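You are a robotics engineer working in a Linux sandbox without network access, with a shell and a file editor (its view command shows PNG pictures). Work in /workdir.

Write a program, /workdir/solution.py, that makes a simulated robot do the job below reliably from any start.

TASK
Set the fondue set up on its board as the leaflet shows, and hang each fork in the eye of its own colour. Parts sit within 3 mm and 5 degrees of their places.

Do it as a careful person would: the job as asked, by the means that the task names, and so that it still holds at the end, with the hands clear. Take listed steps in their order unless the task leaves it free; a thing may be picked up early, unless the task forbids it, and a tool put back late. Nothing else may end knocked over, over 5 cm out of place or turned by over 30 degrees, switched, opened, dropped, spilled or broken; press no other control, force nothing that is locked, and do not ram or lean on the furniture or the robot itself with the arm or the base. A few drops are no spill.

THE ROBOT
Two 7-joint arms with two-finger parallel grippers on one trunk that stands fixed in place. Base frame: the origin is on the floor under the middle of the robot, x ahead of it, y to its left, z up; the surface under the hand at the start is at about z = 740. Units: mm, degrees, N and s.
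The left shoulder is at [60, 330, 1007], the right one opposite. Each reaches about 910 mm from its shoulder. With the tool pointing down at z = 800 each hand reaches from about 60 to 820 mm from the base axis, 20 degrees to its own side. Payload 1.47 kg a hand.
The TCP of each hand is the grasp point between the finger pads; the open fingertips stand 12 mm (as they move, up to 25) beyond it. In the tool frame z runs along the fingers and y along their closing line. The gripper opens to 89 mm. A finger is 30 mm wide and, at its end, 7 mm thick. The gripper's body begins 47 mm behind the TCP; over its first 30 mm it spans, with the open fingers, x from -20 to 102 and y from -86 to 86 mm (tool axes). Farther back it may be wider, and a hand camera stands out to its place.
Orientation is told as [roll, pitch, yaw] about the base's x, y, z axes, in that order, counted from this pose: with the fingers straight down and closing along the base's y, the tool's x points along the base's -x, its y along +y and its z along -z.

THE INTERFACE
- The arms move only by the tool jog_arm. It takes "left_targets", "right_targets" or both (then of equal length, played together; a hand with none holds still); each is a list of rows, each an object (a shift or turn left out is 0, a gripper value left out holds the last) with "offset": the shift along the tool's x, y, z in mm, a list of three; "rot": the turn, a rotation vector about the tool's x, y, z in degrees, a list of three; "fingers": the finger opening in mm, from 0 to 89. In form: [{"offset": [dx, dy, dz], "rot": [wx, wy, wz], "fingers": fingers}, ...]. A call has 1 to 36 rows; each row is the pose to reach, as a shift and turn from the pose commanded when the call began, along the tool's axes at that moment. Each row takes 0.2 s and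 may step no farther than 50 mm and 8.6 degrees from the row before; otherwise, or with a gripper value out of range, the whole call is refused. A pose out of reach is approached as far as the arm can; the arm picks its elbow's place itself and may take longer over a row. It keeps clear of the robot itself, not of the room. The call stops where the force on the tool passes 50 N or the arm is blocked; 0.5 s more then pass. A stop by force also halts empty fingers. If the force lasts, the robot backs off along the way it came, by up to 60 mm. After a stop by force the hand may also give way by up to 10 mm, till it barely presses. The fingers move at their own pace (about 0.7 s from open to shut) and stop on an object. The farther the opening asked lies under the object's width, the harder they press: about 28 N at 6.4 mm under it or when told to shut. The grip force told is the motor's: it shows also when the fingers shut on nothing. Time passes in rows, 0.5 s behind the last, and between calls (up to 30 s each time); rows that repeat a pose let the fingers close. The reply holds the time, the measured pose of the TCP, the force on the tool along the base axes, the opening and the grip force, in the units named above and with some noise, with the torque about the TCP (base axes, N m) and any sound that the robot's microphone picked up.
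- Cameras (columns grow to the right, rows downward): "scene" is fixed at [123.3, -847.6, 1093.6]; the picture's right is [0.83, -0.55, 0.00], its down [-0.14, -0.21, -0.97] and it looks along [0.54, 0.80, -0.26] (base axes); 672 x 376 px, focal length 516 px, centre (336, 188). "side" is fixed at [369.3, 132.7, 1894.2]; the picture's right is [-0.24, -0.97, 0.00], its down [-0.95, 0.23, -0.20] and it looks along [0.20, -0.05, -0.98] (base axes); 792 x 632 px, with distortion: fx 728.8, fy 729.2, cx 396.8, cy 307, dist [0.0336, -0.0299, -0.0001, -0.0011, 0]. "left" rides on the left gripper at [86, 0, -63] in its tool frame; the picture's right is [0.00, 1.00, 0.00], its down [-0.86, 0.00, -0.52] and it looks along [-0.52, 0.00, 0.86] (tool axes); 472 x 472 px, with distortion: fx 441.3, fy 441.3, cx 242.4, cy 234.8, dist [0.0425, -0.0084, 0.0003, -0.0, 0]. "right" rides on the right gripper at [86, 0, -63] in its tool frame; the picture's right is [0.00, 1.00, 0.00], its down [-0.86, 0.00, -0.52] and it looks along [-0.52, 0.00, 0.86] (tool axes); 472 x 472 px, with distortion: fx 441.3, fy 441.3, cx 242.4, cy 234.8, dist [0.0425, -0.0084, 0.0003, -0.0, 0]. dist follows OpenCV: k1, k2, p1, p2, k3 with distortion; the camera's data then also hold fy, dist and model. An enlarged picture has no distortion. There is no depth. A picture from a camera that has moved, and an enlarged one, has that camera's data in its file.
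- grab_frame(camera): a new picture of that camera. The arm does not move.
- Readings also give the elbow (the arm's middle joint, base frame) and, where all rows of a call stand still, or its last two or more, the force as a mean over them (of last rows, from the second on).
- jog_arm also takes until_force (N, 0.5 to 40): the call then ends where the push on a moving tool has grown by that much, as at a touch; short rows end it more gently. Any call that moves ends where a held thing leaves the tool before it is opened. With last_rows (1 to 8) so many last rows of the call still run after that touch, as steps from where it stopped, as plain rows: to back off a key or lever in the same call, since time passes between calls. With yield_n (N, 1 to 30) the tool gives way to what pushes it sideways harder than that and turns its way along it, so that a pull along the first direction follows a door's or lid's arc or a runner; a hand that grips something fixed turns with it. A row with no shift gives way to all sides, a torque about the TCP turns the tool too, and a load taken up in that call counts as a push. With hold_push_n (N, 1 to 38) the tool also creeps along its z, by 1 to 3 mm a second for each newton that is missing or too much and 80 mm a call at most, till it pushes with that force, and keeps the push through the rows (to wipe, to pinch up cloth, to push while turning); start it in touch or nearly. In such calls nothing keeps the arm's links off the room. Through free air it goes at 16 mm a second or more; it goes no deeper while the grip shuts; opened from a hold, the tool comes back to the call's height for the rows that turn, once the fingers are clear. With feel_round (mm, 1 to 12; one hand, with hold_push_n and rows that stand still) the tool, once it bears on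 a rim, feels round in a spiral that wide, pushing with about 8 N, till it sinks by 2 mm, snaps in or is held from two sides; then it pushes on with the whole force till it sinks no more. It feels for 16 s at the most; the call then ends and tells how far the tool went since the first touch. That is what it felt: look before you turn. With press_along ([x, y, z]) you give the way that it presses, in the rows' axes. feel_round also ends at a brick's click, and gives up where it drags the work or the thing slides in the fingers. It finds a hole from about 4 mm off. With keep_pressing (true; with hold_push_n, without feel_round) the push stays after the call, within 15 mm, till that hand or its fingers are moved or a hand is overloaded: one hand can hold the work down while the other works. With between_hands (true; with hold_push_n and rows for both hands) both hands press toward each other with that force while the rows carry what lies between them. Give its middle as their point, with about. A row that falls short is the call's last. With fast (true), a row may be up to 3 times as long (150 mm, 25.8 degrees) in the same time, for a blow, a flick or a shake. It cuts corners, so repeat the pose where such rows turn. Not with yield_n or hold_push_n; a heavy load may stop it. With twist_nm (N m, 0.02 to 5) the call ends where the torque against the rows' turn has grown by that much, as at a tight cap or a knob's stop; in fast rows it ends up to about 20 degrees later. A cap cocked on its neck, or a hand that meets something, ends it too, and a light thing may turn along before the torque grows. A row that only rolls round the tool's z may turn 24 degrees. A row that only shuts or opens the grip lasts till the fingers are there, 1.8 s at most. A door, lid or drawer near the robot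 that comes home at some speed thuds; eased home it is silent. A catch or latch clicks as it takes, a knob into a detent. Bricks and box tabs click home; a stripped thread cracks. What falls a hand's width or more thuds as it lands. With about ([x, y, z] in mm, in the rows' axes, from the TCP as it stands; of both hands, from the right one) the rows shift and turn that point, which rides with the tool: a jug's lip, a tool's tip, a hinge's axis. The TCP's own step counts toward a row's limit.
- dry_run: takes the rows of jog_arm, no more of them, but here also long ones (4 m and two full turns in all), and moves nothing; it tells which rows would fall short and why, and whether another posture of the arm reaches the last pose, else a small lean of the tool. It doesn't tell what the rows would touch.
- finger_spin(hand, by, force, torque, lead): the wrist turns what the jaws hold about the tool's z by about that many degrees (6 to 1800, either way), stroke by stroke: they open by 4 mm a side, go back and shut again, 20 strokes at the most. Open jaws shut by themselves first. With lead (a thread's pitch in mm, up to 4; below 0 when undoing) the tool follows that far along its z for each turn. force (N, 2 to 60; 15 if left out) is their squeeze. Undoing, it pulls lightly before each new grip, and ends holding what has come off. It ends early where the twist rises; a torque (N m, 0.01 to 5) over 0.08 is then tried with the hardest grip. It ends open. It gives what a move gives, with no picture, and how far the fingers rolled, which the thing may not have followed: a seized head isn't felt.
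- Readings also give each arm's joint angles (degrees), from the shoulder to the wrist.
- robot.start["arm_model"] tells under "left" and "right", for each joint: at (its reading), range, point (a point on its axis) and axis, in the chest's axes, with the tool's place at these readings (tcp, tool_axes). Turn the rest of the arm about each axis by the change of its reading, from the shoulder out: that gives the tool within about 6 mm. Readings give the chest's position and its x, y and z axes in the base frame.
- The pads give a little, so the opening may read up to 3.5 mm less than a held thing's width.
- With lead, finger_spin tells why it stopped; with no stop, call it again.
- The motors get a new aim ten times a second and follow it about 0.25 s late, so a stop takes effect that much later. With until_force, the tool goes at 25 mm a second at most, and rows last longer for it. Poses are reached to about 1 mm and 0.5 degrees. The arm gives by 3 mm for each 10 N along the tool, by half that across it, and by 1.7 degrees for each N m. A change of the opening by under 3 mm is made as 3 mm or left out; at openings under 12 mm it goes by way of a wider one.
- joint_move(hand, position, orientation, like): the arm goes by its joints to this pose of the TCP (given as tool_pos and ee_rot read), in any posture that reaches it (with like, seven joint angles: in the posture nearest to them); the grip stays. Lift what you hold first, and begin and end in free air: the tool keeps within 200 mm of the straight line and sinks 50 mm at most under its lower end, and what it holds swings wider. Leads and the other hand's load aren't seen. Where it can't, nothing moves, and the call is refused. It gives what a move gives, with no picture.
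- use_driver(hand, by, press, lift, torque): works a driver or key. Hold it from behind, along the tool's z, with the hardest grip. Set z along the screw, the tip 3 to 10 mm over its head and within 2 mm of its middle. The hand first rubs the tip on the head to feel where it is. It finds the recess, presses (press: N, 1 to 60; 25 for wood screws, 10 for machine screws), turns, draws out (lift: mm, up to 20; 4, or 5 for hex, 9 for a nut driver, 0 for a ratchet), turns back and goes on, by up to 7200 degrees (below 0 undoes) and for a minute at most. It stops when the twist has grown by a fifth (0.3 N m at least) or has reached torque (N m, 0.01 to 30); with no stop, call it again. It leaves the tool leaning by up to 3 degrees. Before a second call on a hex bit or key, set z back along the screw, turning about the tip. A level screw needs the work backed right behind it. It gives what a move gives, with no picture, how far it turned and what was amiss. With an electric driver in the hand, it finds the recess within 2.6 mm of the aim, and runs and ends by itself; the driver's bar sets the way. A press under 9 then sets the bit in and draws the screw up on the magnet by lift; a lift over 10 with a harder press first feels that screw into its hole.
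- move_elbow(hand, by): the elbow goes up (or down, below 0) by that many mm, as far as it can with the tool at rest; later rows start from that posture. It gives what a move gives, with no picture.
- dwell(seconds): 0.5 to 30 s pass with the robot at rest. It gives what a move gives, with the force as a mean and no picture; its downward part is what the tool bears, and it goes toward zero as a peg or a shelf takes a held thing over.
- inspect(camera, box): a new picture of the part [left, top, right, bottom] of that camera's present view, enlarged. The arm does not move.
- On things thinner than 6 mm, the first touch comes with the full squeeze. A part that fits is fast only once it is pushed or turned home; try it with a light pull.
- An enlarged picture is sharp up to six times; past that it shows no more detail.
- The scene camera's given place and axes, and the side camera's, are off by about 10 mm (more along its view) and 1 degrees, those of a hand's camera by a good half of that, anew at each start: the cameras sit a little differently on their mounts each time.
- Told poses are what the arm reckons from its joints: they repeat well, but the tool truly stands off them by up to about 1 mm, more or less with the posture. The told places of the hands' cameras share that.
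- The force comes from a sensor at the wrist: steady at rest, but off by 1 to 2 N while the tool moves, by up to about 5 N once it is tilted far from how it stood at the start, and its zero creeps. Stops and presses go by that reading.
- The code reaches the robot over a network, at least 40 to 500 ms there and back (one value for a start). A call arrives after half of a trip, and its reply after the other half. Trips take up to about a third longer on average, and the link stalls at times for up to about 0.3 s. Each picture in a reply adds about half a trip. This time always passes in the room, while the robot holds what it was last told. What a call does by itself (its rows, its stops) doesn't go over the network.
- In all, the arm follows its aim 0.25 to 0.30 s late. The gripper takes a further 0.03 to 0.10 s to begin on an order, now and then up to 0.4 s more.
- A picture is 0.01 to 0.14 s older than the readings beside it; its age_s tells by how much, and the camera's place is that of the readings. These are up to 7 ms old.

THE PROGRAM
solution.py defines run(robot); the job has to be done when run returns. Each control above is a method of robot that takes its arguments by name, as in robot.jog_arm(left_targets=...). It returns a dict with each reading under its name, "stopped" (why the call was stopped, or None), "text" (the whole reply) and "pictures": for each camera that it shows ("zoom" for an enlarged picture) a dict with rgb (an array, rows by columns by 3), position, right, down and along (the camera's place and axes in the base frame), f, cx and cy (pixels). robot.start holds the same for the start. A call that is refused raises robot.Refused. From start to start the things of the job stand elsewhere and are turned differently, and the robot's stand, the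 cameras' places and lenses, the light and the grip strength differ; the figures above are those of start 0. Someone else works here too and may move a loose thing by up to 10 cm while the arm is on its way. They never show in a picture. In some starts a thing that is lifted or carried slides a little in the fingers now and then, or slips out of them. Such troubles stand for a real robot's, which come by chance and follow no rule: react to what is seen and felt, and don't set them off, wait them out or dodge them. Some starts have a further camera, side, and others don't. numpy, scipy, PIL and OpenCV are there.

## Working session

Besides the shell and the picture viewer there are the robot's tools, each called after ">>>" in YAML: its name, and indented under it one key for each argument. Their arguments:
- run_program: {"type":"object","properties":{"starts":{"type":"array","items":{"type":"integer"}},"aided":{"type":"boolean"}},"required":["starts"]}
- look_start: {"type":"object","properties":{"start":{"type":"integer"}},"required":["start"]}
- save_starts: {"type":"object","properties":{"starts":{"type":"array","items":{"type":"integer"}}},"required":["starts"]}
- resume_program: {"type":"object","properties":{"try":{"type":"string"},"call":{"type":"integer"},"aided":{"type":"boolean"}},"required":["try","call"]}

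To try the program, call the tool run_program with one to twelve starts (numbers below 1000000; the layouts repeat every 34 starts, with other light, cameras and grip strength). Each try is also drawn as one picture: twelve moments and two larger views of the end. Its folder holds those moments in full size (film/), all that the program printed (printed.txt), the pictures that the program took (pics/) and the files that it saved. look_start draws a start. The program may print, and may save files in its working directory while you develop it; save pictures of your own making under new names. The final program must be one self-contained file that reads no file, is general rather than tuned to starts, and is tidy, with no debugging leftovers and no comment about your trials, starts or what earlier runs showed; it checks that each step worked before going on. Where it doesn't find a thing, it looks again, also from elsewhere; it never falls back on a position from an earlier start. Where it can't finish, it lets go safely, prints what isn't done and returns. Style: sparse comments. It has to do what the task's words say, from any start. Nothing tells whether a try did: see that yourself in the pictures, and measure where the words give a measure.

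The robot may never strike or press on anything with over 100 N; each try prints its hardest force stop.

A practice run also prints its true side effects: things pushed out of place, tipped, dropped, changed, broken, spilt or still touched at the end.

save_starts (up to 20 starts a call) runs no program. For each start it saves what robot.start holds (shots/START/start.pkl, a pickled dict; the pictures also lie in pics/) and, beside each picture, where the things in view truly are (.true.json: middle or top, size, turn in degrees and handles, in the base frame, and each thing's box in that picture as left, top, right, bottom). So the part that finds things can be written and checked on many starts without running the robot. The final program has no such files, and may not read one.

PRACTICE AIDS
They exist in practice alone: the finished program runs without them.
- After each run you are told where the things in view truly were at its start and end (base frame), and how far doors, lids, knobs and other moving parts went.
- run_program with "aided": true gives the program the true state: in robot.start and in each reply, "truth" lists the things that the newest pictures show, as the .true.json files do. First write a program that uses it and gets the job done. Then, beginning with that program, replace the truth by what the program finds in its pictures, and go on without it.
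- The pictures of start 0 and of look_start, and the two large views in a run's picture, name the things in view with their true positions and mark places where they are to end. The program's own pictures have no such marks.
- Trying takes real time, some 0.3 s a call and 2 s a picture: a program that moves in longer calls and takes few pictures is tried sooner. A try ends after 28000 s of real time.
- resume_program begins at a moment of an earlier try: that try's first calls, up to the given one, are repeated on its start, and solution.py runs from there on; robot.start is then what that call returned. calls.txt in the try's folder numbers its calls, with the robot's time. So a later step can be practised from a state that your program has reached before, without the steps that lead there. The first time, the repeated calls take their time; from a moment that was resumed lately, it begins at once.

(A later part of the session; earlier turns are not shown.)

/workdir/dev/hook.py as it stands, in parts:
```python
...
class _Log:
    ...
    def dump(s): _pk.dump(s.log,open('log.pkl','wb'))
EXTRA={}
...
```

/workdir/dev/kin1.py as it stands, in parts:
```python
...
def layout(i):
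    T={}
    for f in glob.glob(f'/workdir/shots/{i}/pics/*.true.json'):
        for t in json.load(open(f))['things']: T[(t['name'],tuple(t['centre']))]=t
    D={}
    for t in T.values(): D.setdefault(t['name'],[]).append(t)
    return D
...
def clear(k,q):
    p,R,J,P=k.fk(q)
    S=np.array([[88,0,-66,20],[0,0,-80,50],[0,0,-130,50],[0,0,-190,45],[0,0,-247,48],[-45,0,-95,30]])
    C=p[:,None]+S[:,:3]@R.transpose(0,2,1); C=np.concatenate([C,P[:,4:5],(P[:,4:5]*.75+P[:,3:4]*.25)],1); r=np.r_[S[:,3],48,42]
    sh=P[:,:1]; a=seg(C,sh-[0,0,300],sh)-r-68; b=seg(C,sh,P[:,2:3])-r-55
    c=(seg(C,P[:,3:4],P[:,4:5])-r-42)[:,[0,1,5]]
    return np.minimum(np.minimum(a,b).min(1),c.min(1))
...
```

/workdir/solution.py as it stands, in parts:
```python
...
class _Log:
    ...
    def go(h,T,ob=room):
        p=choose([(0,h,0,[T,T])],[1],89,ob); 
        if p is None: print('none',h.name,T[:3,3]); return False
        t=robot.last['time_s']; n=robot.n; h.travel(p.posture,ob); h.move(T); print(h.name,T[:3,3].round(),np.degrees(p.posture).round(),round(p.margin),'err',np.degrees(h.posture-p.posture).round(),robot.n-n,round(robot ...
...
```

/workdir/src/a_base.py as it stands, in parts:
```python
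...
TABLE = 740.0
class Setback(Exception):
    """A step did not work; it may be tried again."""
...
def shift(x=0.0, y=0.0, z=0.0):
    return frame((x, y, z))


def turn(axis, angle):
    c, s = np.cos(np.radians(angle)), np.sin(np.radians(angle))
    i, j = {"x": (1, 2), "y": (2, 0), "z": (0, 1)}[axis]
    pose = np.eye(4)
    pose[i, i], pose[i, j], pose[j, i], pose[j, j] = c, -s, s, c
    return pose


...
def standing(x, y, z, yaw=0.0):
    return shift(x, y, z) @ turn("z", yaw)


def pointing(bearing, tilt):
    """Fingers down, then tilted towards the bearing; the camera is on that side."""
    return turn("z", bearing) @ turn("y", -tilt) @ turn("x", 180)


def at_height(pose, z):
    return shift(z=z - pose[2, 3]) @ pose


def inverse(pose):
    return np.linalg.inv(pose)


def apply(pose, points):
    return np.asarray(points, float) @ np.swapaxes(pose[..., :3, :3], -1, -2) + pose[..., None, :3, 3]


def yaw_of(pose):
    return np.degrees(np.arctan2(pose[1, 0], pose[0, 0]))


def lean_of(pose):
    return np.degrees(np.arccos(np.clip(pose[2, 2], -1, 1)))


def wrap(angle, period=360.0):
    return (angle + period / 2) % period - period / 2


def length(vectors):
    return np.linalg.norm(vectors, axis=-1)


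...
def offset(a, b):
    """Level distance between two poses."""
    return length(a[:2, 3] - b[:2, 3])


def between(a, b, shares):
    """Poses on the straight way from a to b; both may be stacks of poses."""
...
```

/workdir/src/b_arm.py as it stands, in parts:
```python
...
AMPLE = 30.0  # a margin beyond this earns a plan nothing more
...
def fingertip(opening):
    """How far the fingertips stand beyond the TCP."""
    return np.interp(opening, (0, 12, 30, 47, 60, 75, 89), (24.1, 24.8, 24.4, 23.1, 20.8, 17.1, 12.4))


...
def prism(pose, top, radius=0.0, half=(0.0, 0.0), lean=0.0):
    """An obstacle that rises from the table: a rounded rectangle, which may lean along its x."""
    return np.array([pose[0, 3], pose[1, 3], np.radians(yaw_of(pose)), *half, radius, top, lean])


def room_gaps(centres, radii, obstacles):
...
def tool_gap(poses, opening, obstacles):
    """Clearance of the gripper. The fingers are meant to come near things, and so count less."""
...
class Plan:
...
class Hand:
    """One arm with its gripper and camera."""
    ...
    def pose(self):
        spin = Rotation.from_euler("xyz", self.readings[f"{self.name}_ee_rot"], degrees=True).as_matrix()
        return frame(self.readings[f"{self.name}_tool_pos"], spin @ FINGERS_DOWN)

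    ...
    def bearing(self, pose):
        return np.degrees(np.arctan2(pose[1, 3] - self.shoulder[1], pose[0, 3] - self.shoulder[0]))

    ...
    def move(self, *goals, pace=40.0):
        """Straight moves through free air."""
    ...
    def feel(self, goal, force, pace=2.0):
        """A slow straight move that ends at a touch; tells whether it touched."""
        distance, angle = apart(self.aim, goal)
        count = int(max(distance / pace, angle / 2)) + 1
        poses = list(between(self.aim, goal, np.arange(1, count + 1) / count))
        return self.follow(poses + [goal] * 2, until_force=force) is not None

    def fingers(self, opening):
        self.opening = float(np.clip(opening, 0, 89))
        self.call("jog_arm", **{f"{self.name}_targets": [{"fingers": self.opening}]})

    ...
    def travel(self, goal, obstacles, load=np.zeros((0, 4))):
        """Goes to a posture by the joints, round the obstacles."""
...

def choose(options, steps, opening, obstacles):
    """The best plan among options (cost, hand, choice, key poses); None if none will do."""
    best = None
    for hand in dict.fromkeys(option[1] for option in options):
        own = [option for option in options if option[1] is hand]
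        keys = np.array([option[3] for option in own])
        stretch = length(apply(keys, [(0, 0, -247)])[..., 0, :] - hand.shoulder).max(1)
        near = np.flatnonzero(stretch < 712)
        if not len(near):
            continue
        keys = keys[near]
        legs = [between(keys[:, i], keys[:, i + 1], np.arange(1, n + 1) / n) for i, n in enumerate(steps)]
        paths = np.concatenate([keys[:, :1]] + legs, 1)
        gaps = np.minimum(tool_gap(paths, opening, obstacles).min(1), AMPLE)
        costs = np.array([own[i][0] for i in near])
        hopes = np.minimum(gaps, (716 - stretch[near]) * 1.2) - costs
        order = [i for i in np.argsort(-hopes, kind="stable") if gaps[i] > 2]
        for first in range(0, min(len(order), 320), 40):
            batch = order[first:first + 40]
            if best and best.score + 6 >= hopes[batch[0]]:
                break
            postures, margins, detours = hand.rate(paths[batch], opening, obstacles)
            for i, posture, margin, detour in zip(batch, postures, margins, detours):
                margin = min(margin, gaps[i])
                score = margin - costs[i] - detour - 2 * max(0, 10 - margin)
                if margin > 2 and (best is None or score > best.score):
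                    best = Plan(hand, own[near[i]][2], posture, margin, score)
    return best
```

View /workdir/dev/m.png

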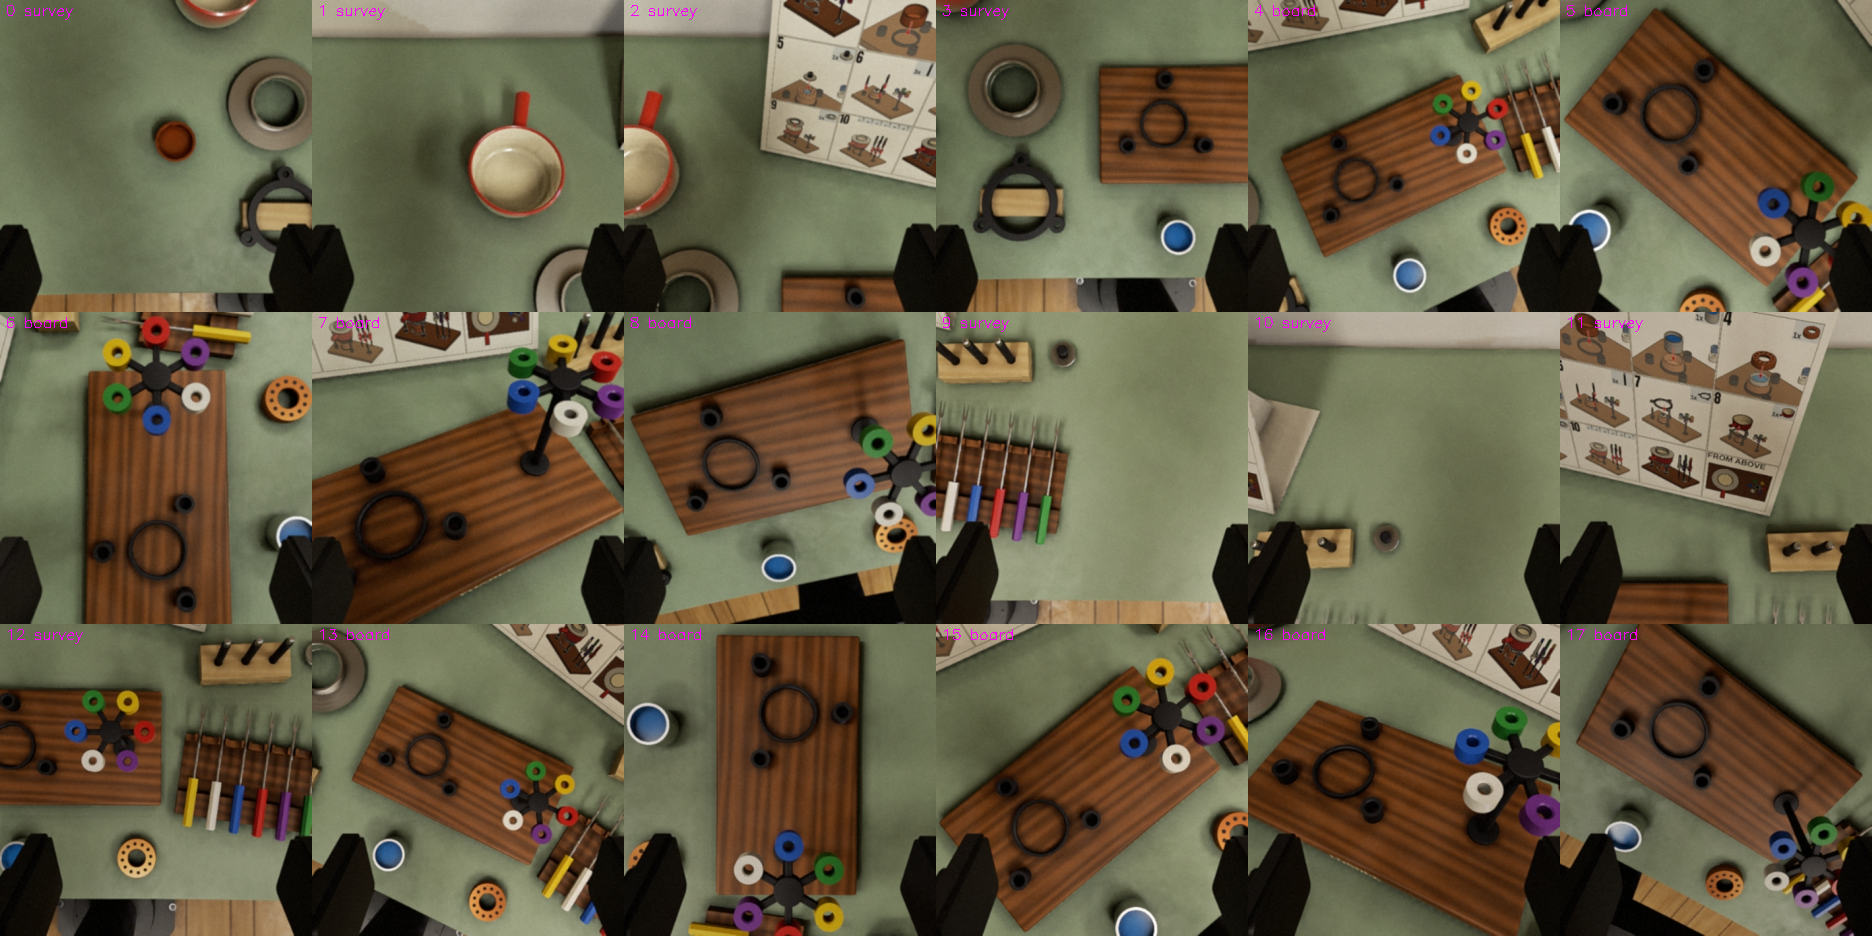

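```bash
cd /workdir; cat > dev/x6.py <<'E'
STOVE=shift(-62); TREE=shift(100)
EYES=dict(red=0,yellow=60,green=120,blue=180,white=240,purple=300)
def pinch(bearing,tilt,low,top,width):
    t=np.radians(tilt); back=np.clip(0.4*(top-low)/np.tan(max(t,.01)),7,15*np.cos(t))
    return turn('z',bearing)@shift(-back,0,low)@pointing(0,tilt)@shift(15,0,-fingertip(width))
def round_grips(low,top,width,tilts):
    return [(0.35*t,pinch(b,t,low,top,width)) for b in range(-180,180,15) for t in tilts]
def ring_grips():
    return [(0.3*t,turn('z',lug+a)@shift(46.1)@pinch(b,t,0.8,7,15)) for lug in (90,210,330) for a in (45,60,75) for b in (90,-90) for t in (0,12,24)]
POTROLL=10
def pot_grips():
    return [(0.3*t+0.03*abs(a-180),turn('z',a)@shift(63.5,0,68)@turn('y',POTROLL)@pinch(b,t,-24-t/5,0,6)) for a in range(45,316,15) for b in (90,-90) for t in (0,15,30)]
K=dict(
 bowl=dict(n='burner bowl',r=29,h=26,w=58,o=74,z=20,eng=6,g=round_grips(9,25,58,(0,12,24,36))),
 tin=dict(n='fuel tin',r=23.5,h=32,w=47,o=62,z=23,eng=24,g=round_grips(24.5,31.5,47,(0,10,20))),
 cover=dict(n='burner cover',r=29,h=14,w=58,o=74,z=46,eng=10,g=round_grips(2.5,13,58,(0,12,24,33))),
 snuffer=dict(n='burner snuffer',r=19,h=24,w=16,o=32,z=55,eng=6,g=round_grips(10,23,16,(0,12,24,36,46))),
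 leg=dict(n='stove leg',r=6,h=80,w=12,o=28,z=20,eng=18,g=round_grips(38,70,12,(0,15,30,45,57))),
 ring=dict(n='stove ring',r=74,h=8,w=15,o=32,z=90,eng=10,g=ring_grips()),
 pot=dict(n='fondue pot',r=66,h=69,w=5,o=26,z=90,eng=10,g=pot_grips()),
 guard=dict(n='splash guard',r=68,h=26,w=79,o=89,z=151,eng=9,g=round_grips(13.5,25,79,(0,10,20,30))))
def tpose(t):
    c=np.array(t['centre']); z=t['foot_top_z'][0]; n=t['name']
    if n=='stove ring': return standing(c[0],c[1],z,t['yaw'])@shift(0,-9.7)
    if n=='fondue pot': return standing(c[0],c[1],z,t['yaw']-90)@shift(-30)
    if 'fork' in n: return standing(*c,t['yaw']+90)
    if 'board' in n: return standing(c[0],c[1],z,t['yaw'])
    return standing(c[0],c[1],z,0)
class Sim:
    def __init__(s,truth):
        s.B=tpose([t for t in truth if t['name']=='fondue board'][0]); s.P={}; s.done=set(); s.n={}
        for k,v in K.items():
            for i,t in enumerate([t for t in truth if t['name']==v['n']]): s.P[k+(str(i) if k=='leg' else '')]=tpose(t); s.n[k+(str(i) if k=='leg' else '')]=v['n']
        for c in EYES:
            for t in truth:
                if t['name']==c+' fondue fork': s.P[c]=tpose(t)
            s.n[c]=c+' fondue fork'
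        if 'purple' not in s.P and 'red' in s.P and 'green' in s.P: s.P['purple']=between(s.P['red'],s.P['green'],[.5])[0]
        s.rack=between(s.P['yellow'],s.P['green'],[.5])[0]
    def obst(s,but=None):
        B=s.B; o=[prism(B,TABLE+12,half=(155,85)),prism(B@TREE,TABLE+145,47),prism(shift(B[0,3]+200,B[1,3]+40),TABLE+260,half=(85,220),lean=.55)]
        o+=[prism(B@STOVE@turn('z',a)@shift(62),TABLE+38,11) for a in (90,210,330)]
        for n,T in s.P.items():
            if n==but: continue
            if n in EYES: o.append(prism(T,TABLE+215,7) if n in s.done else prism(T,T[2,3]+7,7,(86,0))); continue
            k=K[n.rstrip('012')]; o.append(prism(T,T[2,3]+k['h']-(12 if n in s.done and 'leg' not in n else 0),k['r']))
            if n=='pot': o.append(prism(T@shift(95),T[2,3]+69,12,(22,0)))
        return o
    def seat(s,n):
        k=K[n.rstrip('012')]; S=s.B@STOVE@shift(z=k['z'])
        if 'leg' in n:
            S=sorted([S@turn('z',a)@shift(62) for a in (90,210,330)],key=lambda T:-T[0,3]-.5*T[1,3])[int(n[-1])]
        return S@turn('z',-90) if n=='pot' else S
    def plan(s,hands,n):
        k=K[n.rstrip('012')]; T=s.P[n]; S=s.seat(n); ob=s.obst(n)
        line=between(T,S,np.linspace(0,1,25))[:,:3,3]*[1,1,0]; top=max([o[6] for o in ob if room_gaps(line,k['r']+(60 if n=='pot' else 0),[o]).min()<30]+[TABLE+30])
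        zc=max(top+30,T[2,3]+60); zh=max(zc,S[2,3]+100); opts=[]; d=wrap(yaw_of(S)-yaw_of(T))
        for h in hands:
            nat=h.bearing(S)-h.bearing(T)
            spins=[(0,x) for x in (d,d-360*np.sign(d))] if n=='pot' else [(0,wrap(d,120)+x) for x in (-120,0,120)] if n=='ring' else [(0,nat+x) for x in (-60,-30,0,30,60)]
            for c,g in k['g']:
                G=T@g; rel=abs(wrap(yaw_of(G)-h.bearing(G)))
                if rel>100 and lean_of(G)<165: continue
                for c2,sp in spins:
                    E=standing(*S[:3,3],yaw_of(T)+sp); M=standing(*(T[:2,3]+S[:2,3])/2,zh,yaw_of(T)+sp/2)
                    opts.append((c+c2+.04*rel+.03*abs(sp-nat),h,(g,sp,zc,zh),[at_height(G,max(TABLE+200,G[2,3]+100)),G,shift(z=zc-T[2,3])@G,M@g,at_height(E,zh)@g,E@g]))
        return choose(opts,[5,1,6,6,5],k['o'],ob)
    def forkgrip(s,th=30): return shift(-87,0,-10.8)@pointing(180,-th)@shift(-15,0,-fingertip(13))
    def eye(s,c): return s.B@TREE@turn('z',EYES[c])@shift(36,0,145)
    def hung(s,c,az): return standing(*s.eye(c)[:3,3],az)@shift(z=-22.5)@turn('z',180)@turn('y',90)
    def forkkeys(s,c,az,g):
        P=s.hung(c,az)@g; return [turn_back(shift(z=150)@P,az,120),shift(z=122)@P,P,P@shift(z=-50),shift(z=90)@P@shift(z=-50)]
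    def planfork(s,hands,c):
        ob=s.obst(c); opts=[]
        for h in hands:
            for th in (30,26):
                g=s.forkgrip(th); G=s.P[c]@g; opts.append((30-th+(5 if h.side>0 else 0),h,g,[shift(z=190)@G,G]))
        p=choose(opts,[9],26,ob)
        if p is None: return None,None
        h=p.hand; g=p.choice
        return p,choose([(0.1*abs(az-h.bearing(s.eye(c))),h,az,s.forkkeys(c,az,g)) for az in range(-105,106,15)],[3,5,2,2],22,ob)
def turn_back(T,az,d): return shift(-d*np.cos(np.radians(az)),-d*np.sin(np.radians(az)))@T
ORDER=['bowl','tin','cover','snuffer','leg0','leg1','leg2','ring','pot','guard']
def run(robot):
    robot=_Log(robot); rd=dict(robot.start); L,R=Hand(robot,rd,'left'),Hand(robot,rd,'right'); L.other,R.other=R,L
    s=Sim(robot.truth); parked=set()
    def park(h):
        if h in parked: return
        T=shift(330,h.side*560,1080)@pointing(h.side*20,10); h.travel(choose([(0,h,0,[T,T])],[1],89,s.obst()).posture,s.obst()); parked.add(h)
    def pic(h,tag,box=None,**ex):
        robot.tag=tag; EXTRA.clear(); EXTRA.update(ex,gap=h.gap)
        r=robot.grab_frame(camera=h.name) if box is None else robot.inspect(camera=h.name,box=box); return r['truth']
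    def seen(tr,n,near):
        c=[t for t in tr if t['name']==s.n[n]]
        return min(c,key=lambda t:length(np.array(t['centre'])-near[:3,3])) if c else None
    def show(t): return None if t is None else (t['centre'],t['yaw'],t['tilt'],t['foot_top_z'])
    def part(n):
        k=K[n.rstrip('012')]
        for attempt in range(3):
            p=s.plan((L,R),n); h=p.hand; g,sp,zc,zh=p.choice; park(h.other); parked.discard(h)
            print(n,h.name,'az %.0f tilt %.0f spin %.0f marg %.0f'%(yaw_of(s.P[n]@g),180-lean_of(g),sp,p.margin))
            h.travel(p.posture,s.obst()); h.fingers(k['o']); G=s.P[n]@g; h.move(shift(z=75)@G)
            t=seen(pic(h,'look '+n,part=s.P[n]),n,s.P[n])
            if t is not None and offset(tpose(t),s.P[n])>3: print('  MOVED',show(t)); s.P[n]=tpose(t); h.move(shift(z=120)@h.aim); continue
            break
        h.move(G@shift(z=-30)); f=h.feel(G,5,4)
        pic(h,'at '+n,part=s.P[n]); h.fingers(0); held=inverse(h.pose)@s.P[n]; f0=h.force
        if n not in('ring','pot'): held[1,3]=0
        h.move(shift(z=zc-s.P[n][2,3])@G,pace=25); t=seen(pic(h,'lift '+n,held=held),n,h.pose@held)
        print('  touch',f,'gap',h.gap,'F',f0,h.force,'exp',(h.pose@held)[:3,3].round(1),show(t))
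        T=s.P[n]; S=s.seat(n); E=standing(*S[:3,3],yaw_of(T)+sp); M=standing(*(T[:2,3]+S[:2,3])/2,zh,yaw_of(T)+sp/2)
        h.move(M@g,at_height(E,zh)@g,pace=25); t=seen(pic(h,'hover '+n,held=held,seat=S),n,h.pose@held)
        print('  hover exp',(h.pose@held)[:3,3].round(1),show(t))
        if t is not None and offset(tpose(t),h.pose@held)>1.6: held=inverse(h.pose)@shift(*(tpose(t)-h.pose@held)[:3,3])@h.pose@held; print('  SLID')
        P=E@inverse(held); h.move(shift(z=k['eng']+14)@P,pace=25); pic(h,'low '+n,held=held,seat=S)
        f=h.feel(shift(z=-12)@P,6,1.5); print('  down',f,((h.pose@held)[:3,3]-S[:3,3]).round(1),h.force)
        h.fingers(k['w']+10); h.move(h.aim@shift(z=-35),shift(z=75)@h.aim); s.P[n]=S; s.done.add(n)
        t=seen(pic(h,'after '+n,seat=S),n,S); print('  seat',S[:3,3].round(1),show(t))
        h.move(at_height(h.aim,max(h.aim[2,3],TABLE+220)))
    def fork(c):
        p,q=s.planfork((L,R),c); h=p.hand; g=p.choice; az=q.choice; park(h.other); parked.discard(h)
        print(c,h.name,'az',az,round(p.margin),round(q.margin))
        h.travel(p.posture,s.obst()); h.fingers(26); G=s.P[c]@g; h.move(shift(z=55)@G); t=seen(pic(h,'look '+c,part=s.P[c]),c,s.P[c])
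        if t is not None and offset(tpose(t),s.P[c])>3: print('  MOVED',show(t)); return
        h.move(shift(z=22)@G); f=h.feel(G,5,3); h.fingers(0); held=inverse(h.pose)@s.P[c]; held=inverse(g)+0; 
        print('  touch',f,(h.pose[:3,3]-G[:3,3]).round(1),h.gap)
        h.move(shift(z=190)@G,pace=25); pic(h,'lift '+c,[176,300,316,472],held=held)
        load=np.c_[apply(held,[(x,0,0) for x in (-40,0,30,60,90)]),np.full(5,10)]
        h.travel(q.posture,s.obst(c),load); keys=s.forkkeys(c,az,g); t=seen(pic(h,'sight '+c,held=held),c,h.pose@held); pic(h,'sightz '+c,[176,300,316,472],held=held)
        print('  exp',(h.pose@held)[:3,3].round(1),show(t))
        h.move(keys[1],pace=25); pic(h,'hover '+c,[176,300,316,472],held=held)
        f=h.feel(shift(z=85)@keys[2],3,1.5); print('  in',f,(h.pose[:3,3]-keys[2][:3,3]).round(1))
        if f: 
            pic(h,'stuck '+c,[176,300,316,472],held=held); raise Setback('stuck')
        h.feel(shift(z=8)@keys[2],4,5); f=h.feel(shift(z=-5)@keys[2],4,1.5); print('  down',f,(h.pose[:3,3]-keys[2][:3,3]).round(1))
        h.fingers(22); h.move(keys[3],keys[4]); s.P[c]=s.eye(c); s.done.add(c); t=seen(pic(h,'after '+c),c,s.eye(c)); print('  eye',s.eye(c)[:3,3].round(1),show(t))
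    try:
        for n in ORDER: part(n)
        u=s.eye('red')[:2,3]-R.shoulder[:2]
        for c in sorted(EYES,key=lambda c:-s.eye(c)[:2,3]@u): fork(c)
    finally: robot.dump()
E
cat src/a_base.py src/b_arm.py dev/hook.py dev/x6.py > solution.py; cat > dev/t6.py <<'E'
import sys,time; sys.path[:0]=['.','dev']
from solution import *
from kin1 import layout
import pickle
for i in eval(sys.argv[1]):
    S=pickle.load(open(f'shots/{i}/start.pkl','rb')); D=layout(i); tr=[t for v in D.values() for t in v]
    L,R=Hand(None,S,'left'),Hand(None,S,'right'); s=Sim(tr); out=[]; t0=time.time()
    for n in ORDER:
        if n not in s.P: continue
        p=s.plan((L,R),n)
        out.append(n[:4]+(':NONE' if p is None else ':%s%.0f/%.0f'%(p.hand.name[0],180-lean_of(p.choice[0]),p.margin))); s.P[n]=s.seat(n); s.done.add(n)
    u=s.eye('red')[:2,3]-R.shoulder[:2]
    for c in sorted(EYES,key=lambda c:-s.eye(c)[:2,3]@u):
        if c not in s.P: continue
        p,q=s.planfork((L,R),c); out.append(c[0]+(':NONE' if p is None else ':%s%.0f'%(p.hand.name[0],p.margin)+(',NONE' if q is None else ',%d/%.0f'%(q.choice,q.margin)))); s.P[c]=s.eye(c); s.done.add(c)
    print(i,' '.join(out),'%.0fs'%(time.time()-t0),flush=True)
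E
export OMP_NUM_THREADS=1 OPENBLAS_NUM_THREADS=1; python dev/t6.py "[0,1,5,7,13,15,22,28]"
```

```text
0 bowl:r24/30 tin:l20/30 cove:l12/30 snuf:r12/30 leg0:r45/30 leg1:r15/30 leg2:r15/30 ring:l0/28 pot:l10/29 guar:l10/30 g:r4,45/30 y:r4,30/30 b:NONE r:r5,30/30 w:l30,-30/30 p:r30,30/30 2s
1 bowl:r12/30 tin:l0/30 cove:l0/30 snuf:r0/30 leg0:r15/30 leg1:r15/30 leg2:r0/30 ring:l0/30 pot:l10/30 guar:l10/30 g:r3,45/30 y:r3,45/30 b:r3,45/30 r:r3,45/30 w:r27,45/30 p:l30,15/30 4s
5 bowl:l0/30 tin:l0/30 cove:l0/30 snuf:r0/29 leg0:r15/30 leg1:r0/30 leg2:r0/30 ring:r0/30 pot:l10/30 guar:l0/30 g:r5,45/30 y:r4,30/30 b:r3,45/30 r:r4,15/30 w:r29,45/30 p:r28,30/30 4s
7 bowl:l12/30 tin:l10/30 cove:l12/30 snuf:NONE leg0:r30/30 leg1:r15/30 leg2:r15/30 ring:l0/30 pot:l18/30 guar:l10/30 g:r5,45/30 y:r5,30/29 b:r4,45/30 r:r4,30/30 w:l29,-30/30 p:r30,45/30 3s
13 bowl:l12/30 tin:l20/30 cove:l12/30 snuf:r12/30 leg0:r15/26 leg1:r15/30 leg2:r15/30 ring:l12/30 pot:NONE guar:l10/30 g:r5,30/30 y:r5,30/30 b:NONE r:r4,30/30 w:r30,45/30 p:r30,30/30 2s
15 bowl:l24/30 tin:NONE cove:l24/30 snuf:r24/30 leg0:r30/27 leg1:r15/29 leg2:r15/30 ring:l24/25 pot:l18/30 guar:l20/30 g:r3,30/30 y:r5,30/30 b:r3,30/30 r:r2,30/30 w:r30,30/30 p:r30,30/30 2s
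22 bowl:r24/30 tin:r20/23 cove:l24/30 snuf:r24/30 leg0:r30/30 leg1:r15/30 leg2:r15/30 ring:l24/30 pot:l18/26 guar:l20/29 p:r4,30/30 r:r5,30/30 w:l4,15/30 y:l30,-30/30 b:r23,45/30 g:r30,45/29 3s
28 bowl:l12/30 tin:l20/30 cove:l12/30 snuf:r36/30 leg0:r15/30 leg1:r0/30 leg2:r0/30 ring:r0/30 pot:l10/30 guar:l10/30 g:r4,0/30 y:r3,30/30 b:r3,0/30 r:r5,-15/30 w:r14,0/30 p:r17,30/30 3s
```

```bash
cd /workdir; python - <<'E'
s=open('src/b_arm.py').read()
s=s.replace("hopes = np.minimum(gaps, (716 - stretch[near]) * 1.2) - costs","hopes = worth(gaps) + worth((716 - stretch[near]) * 1.2) - costs")
s=s.replace("""                margin = min(margin, gaps[i])
                score = margin - costs[i] - detour - 2 * max(0, 10 - margin)
""","""                score = worth(gaps[i]) + worth(margin) - costs[i] - detour
""")
s=s.replace("gaps = np.minimum(tool_gap(paths, opening, obstacles).min(1), AMPLE)","gaps = tool_gap(paths, opening, obstacles).min(1)")
s=s.replace("Plan(hand, own[near[i]][2], posture, margin, score)","Plan(hand, own[near[i]][2], posture, min(margin, gaps[i]), score)")
s=s.replace("def choose(",'''def worth(margin):
    return np.minimum(margin, AMPLE) - 2 * np.maximum(0, 10 - margin)


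def choose(''')
open('src/b_arm.py','w').write(s)
s=open('dev/x6.py').read()
s=s.replace("[9],26,ob","[9],22,ob").replace("h.fingers(26); G","h.fingers(22); G")
open('dev/x6.py','w').write(s)
E
cat src/a_base.py src/b_arm.py dev/hook.py dev/x6.py > solution.py; python dev/t6.py "[0,1,5]"
```

```text
0 bowl:r24/30 tin:l20/30 cove:l12/30 snuf:r12/30 leg0:r45/30 leg1:r15/30 leg2:r15/30 ring:l0/28 pot:l10/29 guar:l10/30 g:r11,45/30 y:l11,15/30 b:l8,-45/30 r:r11,30/30 w:l30,-30/30 p:r30,30/30 3s
1 bowl:r12/30 tin:l0/30 cove:l0/30 snuf:r0/30 leg0:r15/30 leg1:r15/30 leg2:r0/30 ring:l0/30 pot:l10/30 guar:l10/30 g:r10,45/30 y:r10,45/30 b:l10,-60/30 r:l10,-30/30 w:r27,45/30 p:l30,15/30 4s
5 bowl:l0/30 tin:l0/30 cove:l0/30 snuf:r0/29 leg0:r15/30 leg1:r0/30 leg2:r0/30 ring:r0/30 pot:l10/30 guar:l0/30 g:r11,45/30 y:l11,15/30 b:l10,-60/30 r:r11,15/30 w:r29,45/30 p:r28,30/30 4s
```

>>> run_program:
  starts: [1]
  aided: true

```text
start 1: the program ran to its end; ended at 612 s after 346 calls; force stops 0; side effects: none; picture: runs/010_start1/film.png
truly, at the start (base frame, mm): fondue board middle [547.0, 43.0, 812.0], turned -92.0 degrees; stove leg middle [618.0, -180.0, 785.0], turned -63.0 degrees; stove leg middle [636.0, -216.0, 785.0], turned -63.0 degrees; stove leg middle [654.0, -252.0, 785.0], turned -63.0 degrees; burner bowl middle [338.0, 67.0, 753.0], turned 159.0 degrees; fuel tin middle [316.0, -130.0, 756.0], turned 5.0 degrees; burner cover middle [380.0, -40.0, 747.0], turned 74.0 degrees; burner snuffer middle [648.0, -346.0, 752.0], turned 32.0 degrees; stove ring middle [457.0, 346.0, 756.0], turned -77.0 degrees; fondue pot middle [575.0, 557.0, 775.0], turned -168.0 degrees; splash guard middle [677.0, 342.0, 753.0], turned -12.0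 degrees; red fondue fork middle [451.0, -312.0, 761.0], turned -102.0 degrees; yellow fondue fork middle [473.0, -212.0, 761.0], turned -102.0 degrees; green fondue fork middle [437.0, -378.0, 761.0], turned -102.0 degrees; blue fondue fork middle [459.0, -279.0, 761.0], turned -102.0 degrees; white fondue fork middle [466.0, -245.0, 761.0], turned -102.0 degrees
truly, at the end (base frame, mm): fondue board middle [547.0, 43.0, 812.0], turned -92.0 degrees; stove leg middle [611.0, 104.0, 800.0], turned -40.0 degrees; stove leg middle [520.0, 159.0, 800.0], turned -22.0 degrees; stove leg middle [517.0, 52.0, 800.0], turned -31.0 degrees; burner bowl middle [550.0, 105.0, 773.0], turned 146.0 degrees; fuel tin middle [550.0, 105.0, 780.0], turned 42.0 degrees; burner cover middle [549.0, 105.0, 793.0], turned 99.0 degrees; burner snuffer middle [549.0, 105.0, 806.0], turned 75.0 degrees; stove ring middle [559.0, 105.0, 834.0], turned -91.0 degrees; fondue pot middle [520.0, 107.0, 864.0], turned -92.0 degrees; splash guard middle [550.0, 106.0, 902.0], turned -38.0 degrees; red fondue fork middle [544.0, -92.0, 862.0], turned 135.0 degrees; yellow fondue fork middle [575.0, -75.0, 862.0], turned 135.0 degrees; green fondue fork middle [577.0, -40.0, 862.0], turned 105.0 degrees; blue fondue fork middle [546.0, -20.0, 862.0], turned 136.0 degrees; white fondue fork middle [514.0, -37.0, 862.0], turned 136.0 degrees
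.6 1029.6] ([557.0, 103.0, 1034.0], -93.0, 0, [1029.0, 1038.0])
  down True [ 0.3 -0.2  0.3] [-0.2 -0.6 -0.8]
  seat [549.2 105.  830. ] ([559.0, 104.0, 834.0], -92.0, 0, [830.0, 838.0])
pot left az -78 tilt 10 spin 76 marg 30
  touch False gap 8.0 F [-1.1 -0.8  0.7] [ 0.4 -0.3 -4. ] exp [ 581.2  527.7 1031.1] ([574.0, 557.0, 1066.0], -168.0, 2, [1029.0, 1102.0])
  hover exp [ 550.2  105.4 1031.4] ([520.0, 106.0, 1067.0], -92.0, 2, [1030.0, 1103.0])
  down True [0.7 0.6 0.4] [ 0.2  0.  -0.9]
  seat [549.2 105.  830. ] ([519.0, 107.0, 864.0], -92.0, 0, [829.0, 900.0])
guard left az -90 tilt 10 spin -26 marg 30
  touch False gap 77.2 F [-0.3 -0.1  1. ] [-0.3  0.1 -0.7] exp [676.8 342.3 928.7] ([677.0, 343.0, 942.0], -12.0, 0, [929.0, 955.0])
  hover exp [549.  105.5 991.1] ([549.0, 106.0, 1004.0], -38.0, 0, [990.0, 1018.0])
  down True [ 0.6 -0.  -2.3] [-0.4 -0.2  0.9]
  seat [549.2 105.  891. ] ([550.0, 106.0, 902.0], -38.0, 0, [888.0, 915.0])
green right az 15 10 30
  touch False [0.3 0.  0.4] 13.2
  exp [ 460.1  -70.7 1012.4] ([461.0, -70.0, 1014.0], 105.0, 0, [921.0, 1106.0])
  in False [ 0.2  0.3 85.4]
  down True [ 0.4  0.  -1.1]
  eye [575.3 -40.  885. ] ([577.0, -40.0, 862.0], 105.0, 0, [770.0, 955.0])
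yellow right az 45 10 30
  touch False [ 0.  -0.3 -0.1] 12.8
  exp [ 489.8 -160.7 1012.6] ([490.0, -160.0, 1013.0], 136.0, 0, [920.0, 1105.0])
  in False [ 0.3  0.2 85.5]
  down True [0.3 0.4 0. ]
  eye [574. -76. 885.] ([575.0, -75.0, 862.0], 135.0, 0, [770.0, 955.0])
blue right az 45 10 30
  touch False [0.5 0.4 0.2] 12.8
  exp [ 460.5 -105.3 1013. ] ([461.0, -105.0, 1014.0], 136.0, 0, [922.0, 1107.0])
  in False [ 0.8 -0.3 85.3]
  down True [ 0.5 -0.1 -0.9]
  eye [544.8 -21.  885. ] ([546.0, -20.0, 862.0], 136.0, 0, [770.0, 955.0])
red right az 45 10 30
  touch False [ 0.6 -0.3  0.2] 12.8
  exp [ 457.9 -178.2 1012.8] ([459.0, -178.0, 1013.0], 135.0, 0, [921.0, 1106.0])
  in False [ 0.4 -0.2 85.4]
  down True [ 0.5  0.2 -0.4]
  eye [542.3 -92.9 885. ] ([544.0, -92.0, 862.0], 135.0, 0, [770.0, 955.0])
white right az 45 27 30
  touch False [ 0.5 -0.2 -0.1] 12.8
  exp [ 428.7 -122.4 1013.1] ([429.0, -122.0, 1014.0], 136.0, 0, [921.0, 1106.0])
  in False [ 0.8 -0.1 85.3]
  down True [ 0.3  0.3 -0.4]
  eye [513.  -37.9 885. ] ([514.0, -37.0, 862.0], 136.0, 0, [770.0, 955.0])
purple right az 30 27 30
  touch False [ 0.7 -0.1  0.5] 12.8
  exp [ 408.2 -133.7 1012.7] None
  in False [ 0.6  0.  85.1]
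  down True [ 0.6  0.6 -1.4]
  eye [511.7 -73.8 885. ] None
```

```bash
cd /workdir; head -42 runs/010_start1/printed.txt
```

```text
bowl right az 75 tilt 12 spin -13 marg 30
  touch False gap 57.6 F [ 0.   1.  -0.6] [ 0.   1.  -1.3] exp [ 338.    66.6 1030. ] ([338.0, 67.0, 1043.0], 159.0, 0, [1030.0, 1056.0])
  hover exp [ 548.6  104.4 1029.7] ([549.0, 104.0, 1043.0], 146.0, 0, [1029.0, 1056.0])
  down True [0.4 0.1 0.1] [0.  0.8 0.5]
  seat [549.2 105.  760. ] ([550.0, 105.0, 773.0], 146.0, 0, [760.0, 786.0])
tin left az -60 tilt 0 spin 36 marg 30
  touch False gap 46.8 F [-0.3 -0.4  0.2] [-0.1 -0.2 -0.3] exp [ 316.4 -129.7 1029.7] ([316.0, -130.0, 1046.0], 5.0, 0, [1030.0, 1062.0])
  hover exp [ 549.4  104.8 1029.9] ([549.0, 105.0, 1046.0], 41.0, 0, [1030.0, 1062.0])
  down True [ 0.6 -0.2  0.9] [ 0.2 -0.5  0.8]
  seat [549.2 105.  763. ] ([550.0, 105.0, 780.0], 42.0, 0, [764.0, 796.0])
cover left az -60 tilt 0 spin 24 marg 30
  touch False gap 56.0 F [-0.1  0.   0.4] [-0.1 -0.2  0. ] exp [ 379.7  -40.5 1029.7] ([380.0, -41.0, 1037.0], 75.0, 0, [1030.0, 1044.0])
  hover exp [ 549.5  104.7 1029.5] ([549.0, 104.0, 1037.0], 99.0, 0, [1030.0, 1044.0])
  down True [ 0.5 -0.3  0.1] [ 0.  -0.1  1.2]
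  seat [549.2 105.  786. ] ([550.0, 104.0, 793.0], 99.0, 0, [786.0, 800.0])
snuffer right az 0 tilt 0 spin 43 marg 30
  touch False gap 16.0 F [-0.2  0.4  0.2] [-0.5  0.3 -0.1] exp [ 647.9 -346.1  914.8] ([647.0, -346.0, 927.0], 32.0, 0, [915.0, 939.0])
  hover exp [547.5 104.4 914.9] ([547.0, 104.0, 927.0], 75.0, 0, [915.0, 939.0])
  down True [ 0.2  0.5 -1.4] [-0.4  0.4  0.6]
  seat [549.2 105.  795. ] ([549.0, 105.0, 806.0], 75.0, 0, [794.0, 818.0])
leg0 right az 0 tilt 15 spin 23 marg 30
  touch False gap 12.0 F [0.2 0.  0.4] [ 0.   0.2 -0.2] exp [ 617.8 -179.8  915.3] ([617.0, -180.0, 955.0], -63.0, 0, [915.0, 995.0])
  hover exp [611.4 103.  915.4] ([611.0, 103.0, 955.0], -40.0, 0, [915.0, 995.0])
  down True [ 0.3  0.2 -0.1] [0.  0.6 0.9]
  seat [611.1 102.8 760. ] ([611.0, 103.0, 800.0], -40.0, 0, [760.0, 840.0])
leg1 right az 0 tilt 15 spin 36 marg 30
  touch False gap 12.0 F [0.2 0.4 0.5] [ 0.   0.5 -0.4] exp [ 635.9 -216.   914.9] ([636.0, -216.0, 955.0], -63.0, 0, [915.0, 995.0])
  hover exp [520.2 159.5 913.9] ([520.0, 160.0, 954.0], -28.0, 0, [914.0, 994.0])
  down True [-0.  -0.5 14.9] [ 0.   1.1 -0.8]
  seat [520.1 159.7 760. ] ([520.0, 159.0, 800.0], -22.0, 0, [760.0, 840.0])
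leg2 right az 30 tilt 0 spin 32 marg 30
  touch False gap 12.0 F [-0.3  0.3  0.3] [-0.5  0.4 -0.6] exp [ 653.6 -252.   915.2] ([654.0, -252.0, 955.0], -63.0, 0, [915.0, 995.0])
  hover exp [516.1  52.7 915.2] ([516.0, 53.0, 955.0], -30.0, 0, [915.0, 995.0])
  down True [ 0.1 -0.4 -0. ] [-0.3  0.2  0.5]
  seat [516.3  52.4 760. ] ([517.0, 52.0, 800.0], -30.0, 0, [760.0, 840.0])
ring left az -2 tilt 0 spin -15 marg 30
  touch False gap 14.0 F [ 0.  -0.4  0.5] [-0.2 -0.3 -1.9] exp [ 446.8  343.4 1029.9] ([456.0, 345.0, 1034.0], -78.0, 0, [1029.0, 1038.0])
  hover exp [ 547.5  104.6 1029.6] ([557.0, 103.0, 1034.0], -93.0, 0, [1029.0, 1038.0])
  down True [ 0.3 -0.2  0.3] [-0.2 -0.6 -0.8]
  seat [549.2 105.  830. ] ([559.0, 104.0, 834.0], -92.0, 0, [830.0, 838.0])
pot left az -78 tilt 10 spin 76 marg 30
  touch False gap 8.0 F [-1.1 -0.8  0.7] [ 0.4 -0.3 -4. ] exp [ 581.2  527.7 1031.1] ([574.0, 557.0, 1066.0], -168.0, 2, [1029.0, 1102.0])
```

View /workdir/runs/010_start1/film.png

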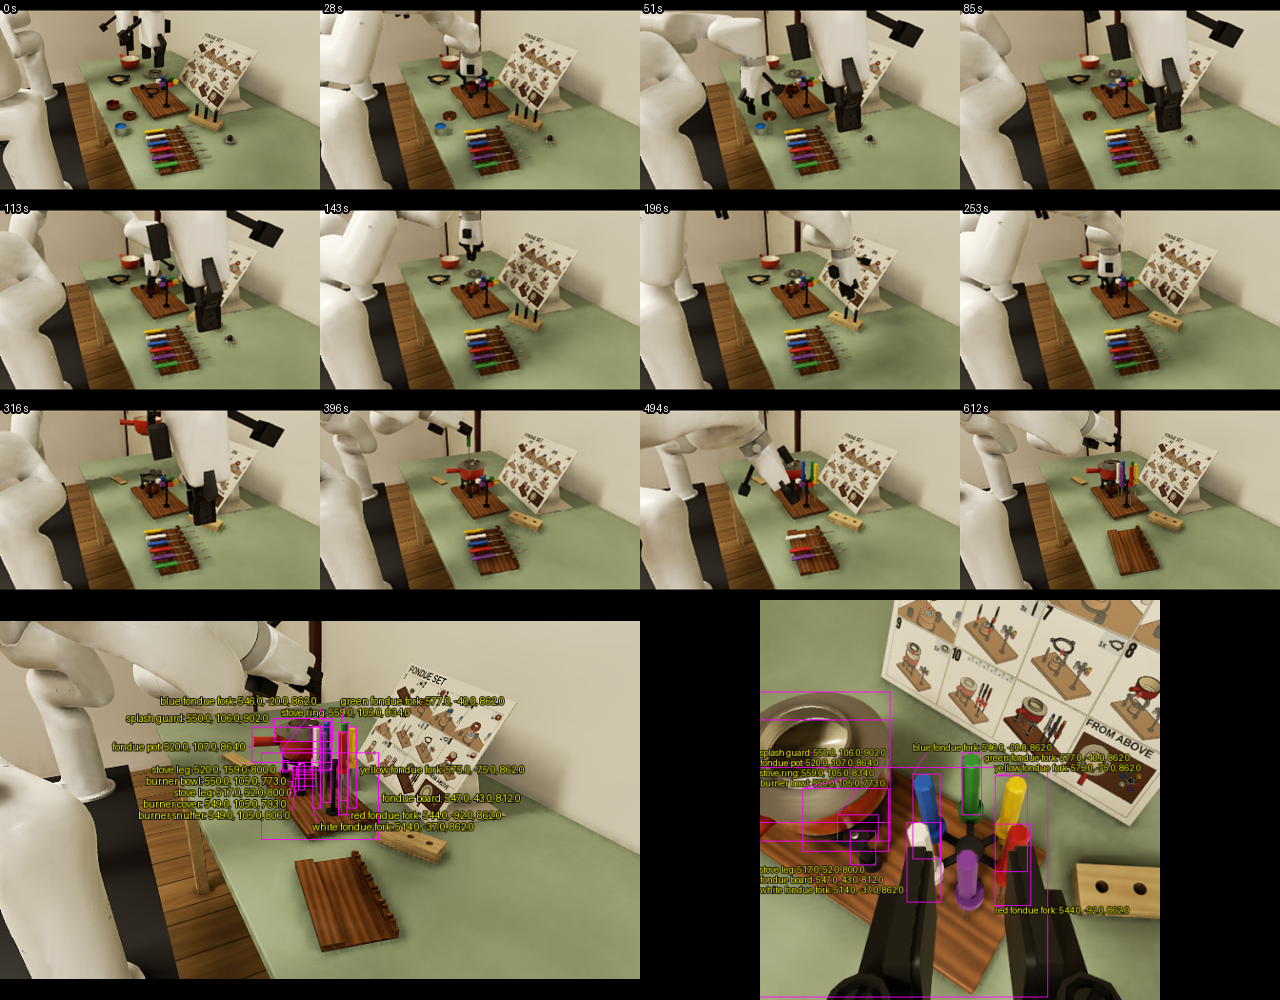

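```bash
cd /workdir; python - <<'E'
s=open('dev/x6.py').read()
s=s.replace("[:,:3,3]*[1,1,0];","[:,:3,3]*[1,1,0]+[0,0,TABLE];").replace("room_gaps(line,k['r']+(60 if n=='pot' else 0),[o]).min()<30]","room_gaps(line,k['r']+(60 if n=='pot' else 0),[o]).min()<20 and o[7]==0]")
s=s.replace("z=23,eng=24","z=24,eng=23").replace("z=55,eng=6","z=54,eng=6").replace("z=151,eng=9","z=149,eng=10").replace("(0,10,20))),\n cover","(0,10,20,30))),\n cover")
s=s.replace("h.feel(shift(z=-12)@P,6,1.5)","h.feel(shift(z=-4)@P,8,1.5)")
s=s.replace("""    try:
        for n in ORDER: part(n)
""","""    def go(h,T,ob):
        p=choose([(0,h,0,[T,T])],[1],89,ob)
        if p is None: print('none',h.name,T[:3,3]); return False
        h.travel(p.posture,ob); h.move(T); return True
    def cam(x,y,z,az,t):
        Q=pointing(az,t); return shift(*(np.array([x,y,z])-Q[:3,:3]@[86,0,-63]))@Q
    def tries(f,n):
        for i in range(3):
            try: f(n); 
            except (Setback,AttributeError) as e:
                h=[h for h in (L,R) if h not in parked]; print('  SETBACK',n,repr(e),[(x.pose[:3,3],x.gap) for x in h])
                if not h or isinstance(e,AttributeError): return
                h=h[0]; pic(h,'lost '+n); h.fingers(89); h.move(at_height(h.aim,max(h.aim[2,3],1000))); c=h.pose[:3,3]
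                go(h,cam(c[0],c[1],1150,0,35),s.obst()); t=seen(pic(h,'lost2 '+n),n,shift(*c)); print('  now',show(t))
                if t is None or (t['tilt']>3 and n not in EYES): del s.P[n]; return
                s.P[n]=tpose(t)
            if n in s.done: return
    try:
        room=[prism(shift(650,0),TABLE+170,half=(500,900))]; B=s.B
        for h in (L,R): go(h,cam(470,h.side*450,1180,0,33),room)
        for h in (L,R):
            for x,y,t in ((470,450,33),(600,430,48),(600,150,48),(450,160,33)):
                go(h,cam(x,h.side*y,1180,0,t),room); pic(h,'survey')
            for az,t,d,aim in ((65,33,300,15),(-65,33,300,15),(0,58,290,25),(10,10,320,0)):
                Q=pointing(az-h.side*25,t); c=apply(B,[(aim,0,70)])[0]-Q[:3,:3]@[-.5167,0,.8562]*d
                if go(h,shift(*(c-Q[:3,:3]@[86,0,-63]))@Q,s.obst()): pic(h,'board')
            park(h)
        for n in ORDER: tries(part,n)
""").replace("@u): fork(c)","@u): tries(fork,c)")
s=s.replace("print('  MOVED',show(t)); return","print('  MOVED',show(t)); s.P[c]=tpose(t); h.move(shift(z=150)@h.aim); return")
s=s.replace("pic(h,'at '+n,part=s.P[n]); ","").replace("; pic(h,'low '+n,held=held,seat=S)","").replace("; pic(h,'lift '+c,[176,300,316,472],held=held)","")
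s=s.replace("def run(robot):\n","def run(robot):\n    import sys; sys.stdout=open('out.txt','w',buffering=1)\n")
open('dev/x6.py','w').write(s)
E
cat src/a_base.py src/b_arm.py dev/hook.py dev/x6.py > solution.py; python dev/t6.py "[0]"
```

```text
0 bowl:l0/30 tin:l0/30 cove:l0/30 snuf:r12/30 leg0:r45/30 leg1:r15/30 leg2:r15/30 ring:l0/30 pot:l10/30 guar:l10/30 g:r11,45/30 y:l11,15/30 b:l8,-45/30 r:r11,30/30 w:l30,-30/30 p:r30,30/30 3s
```

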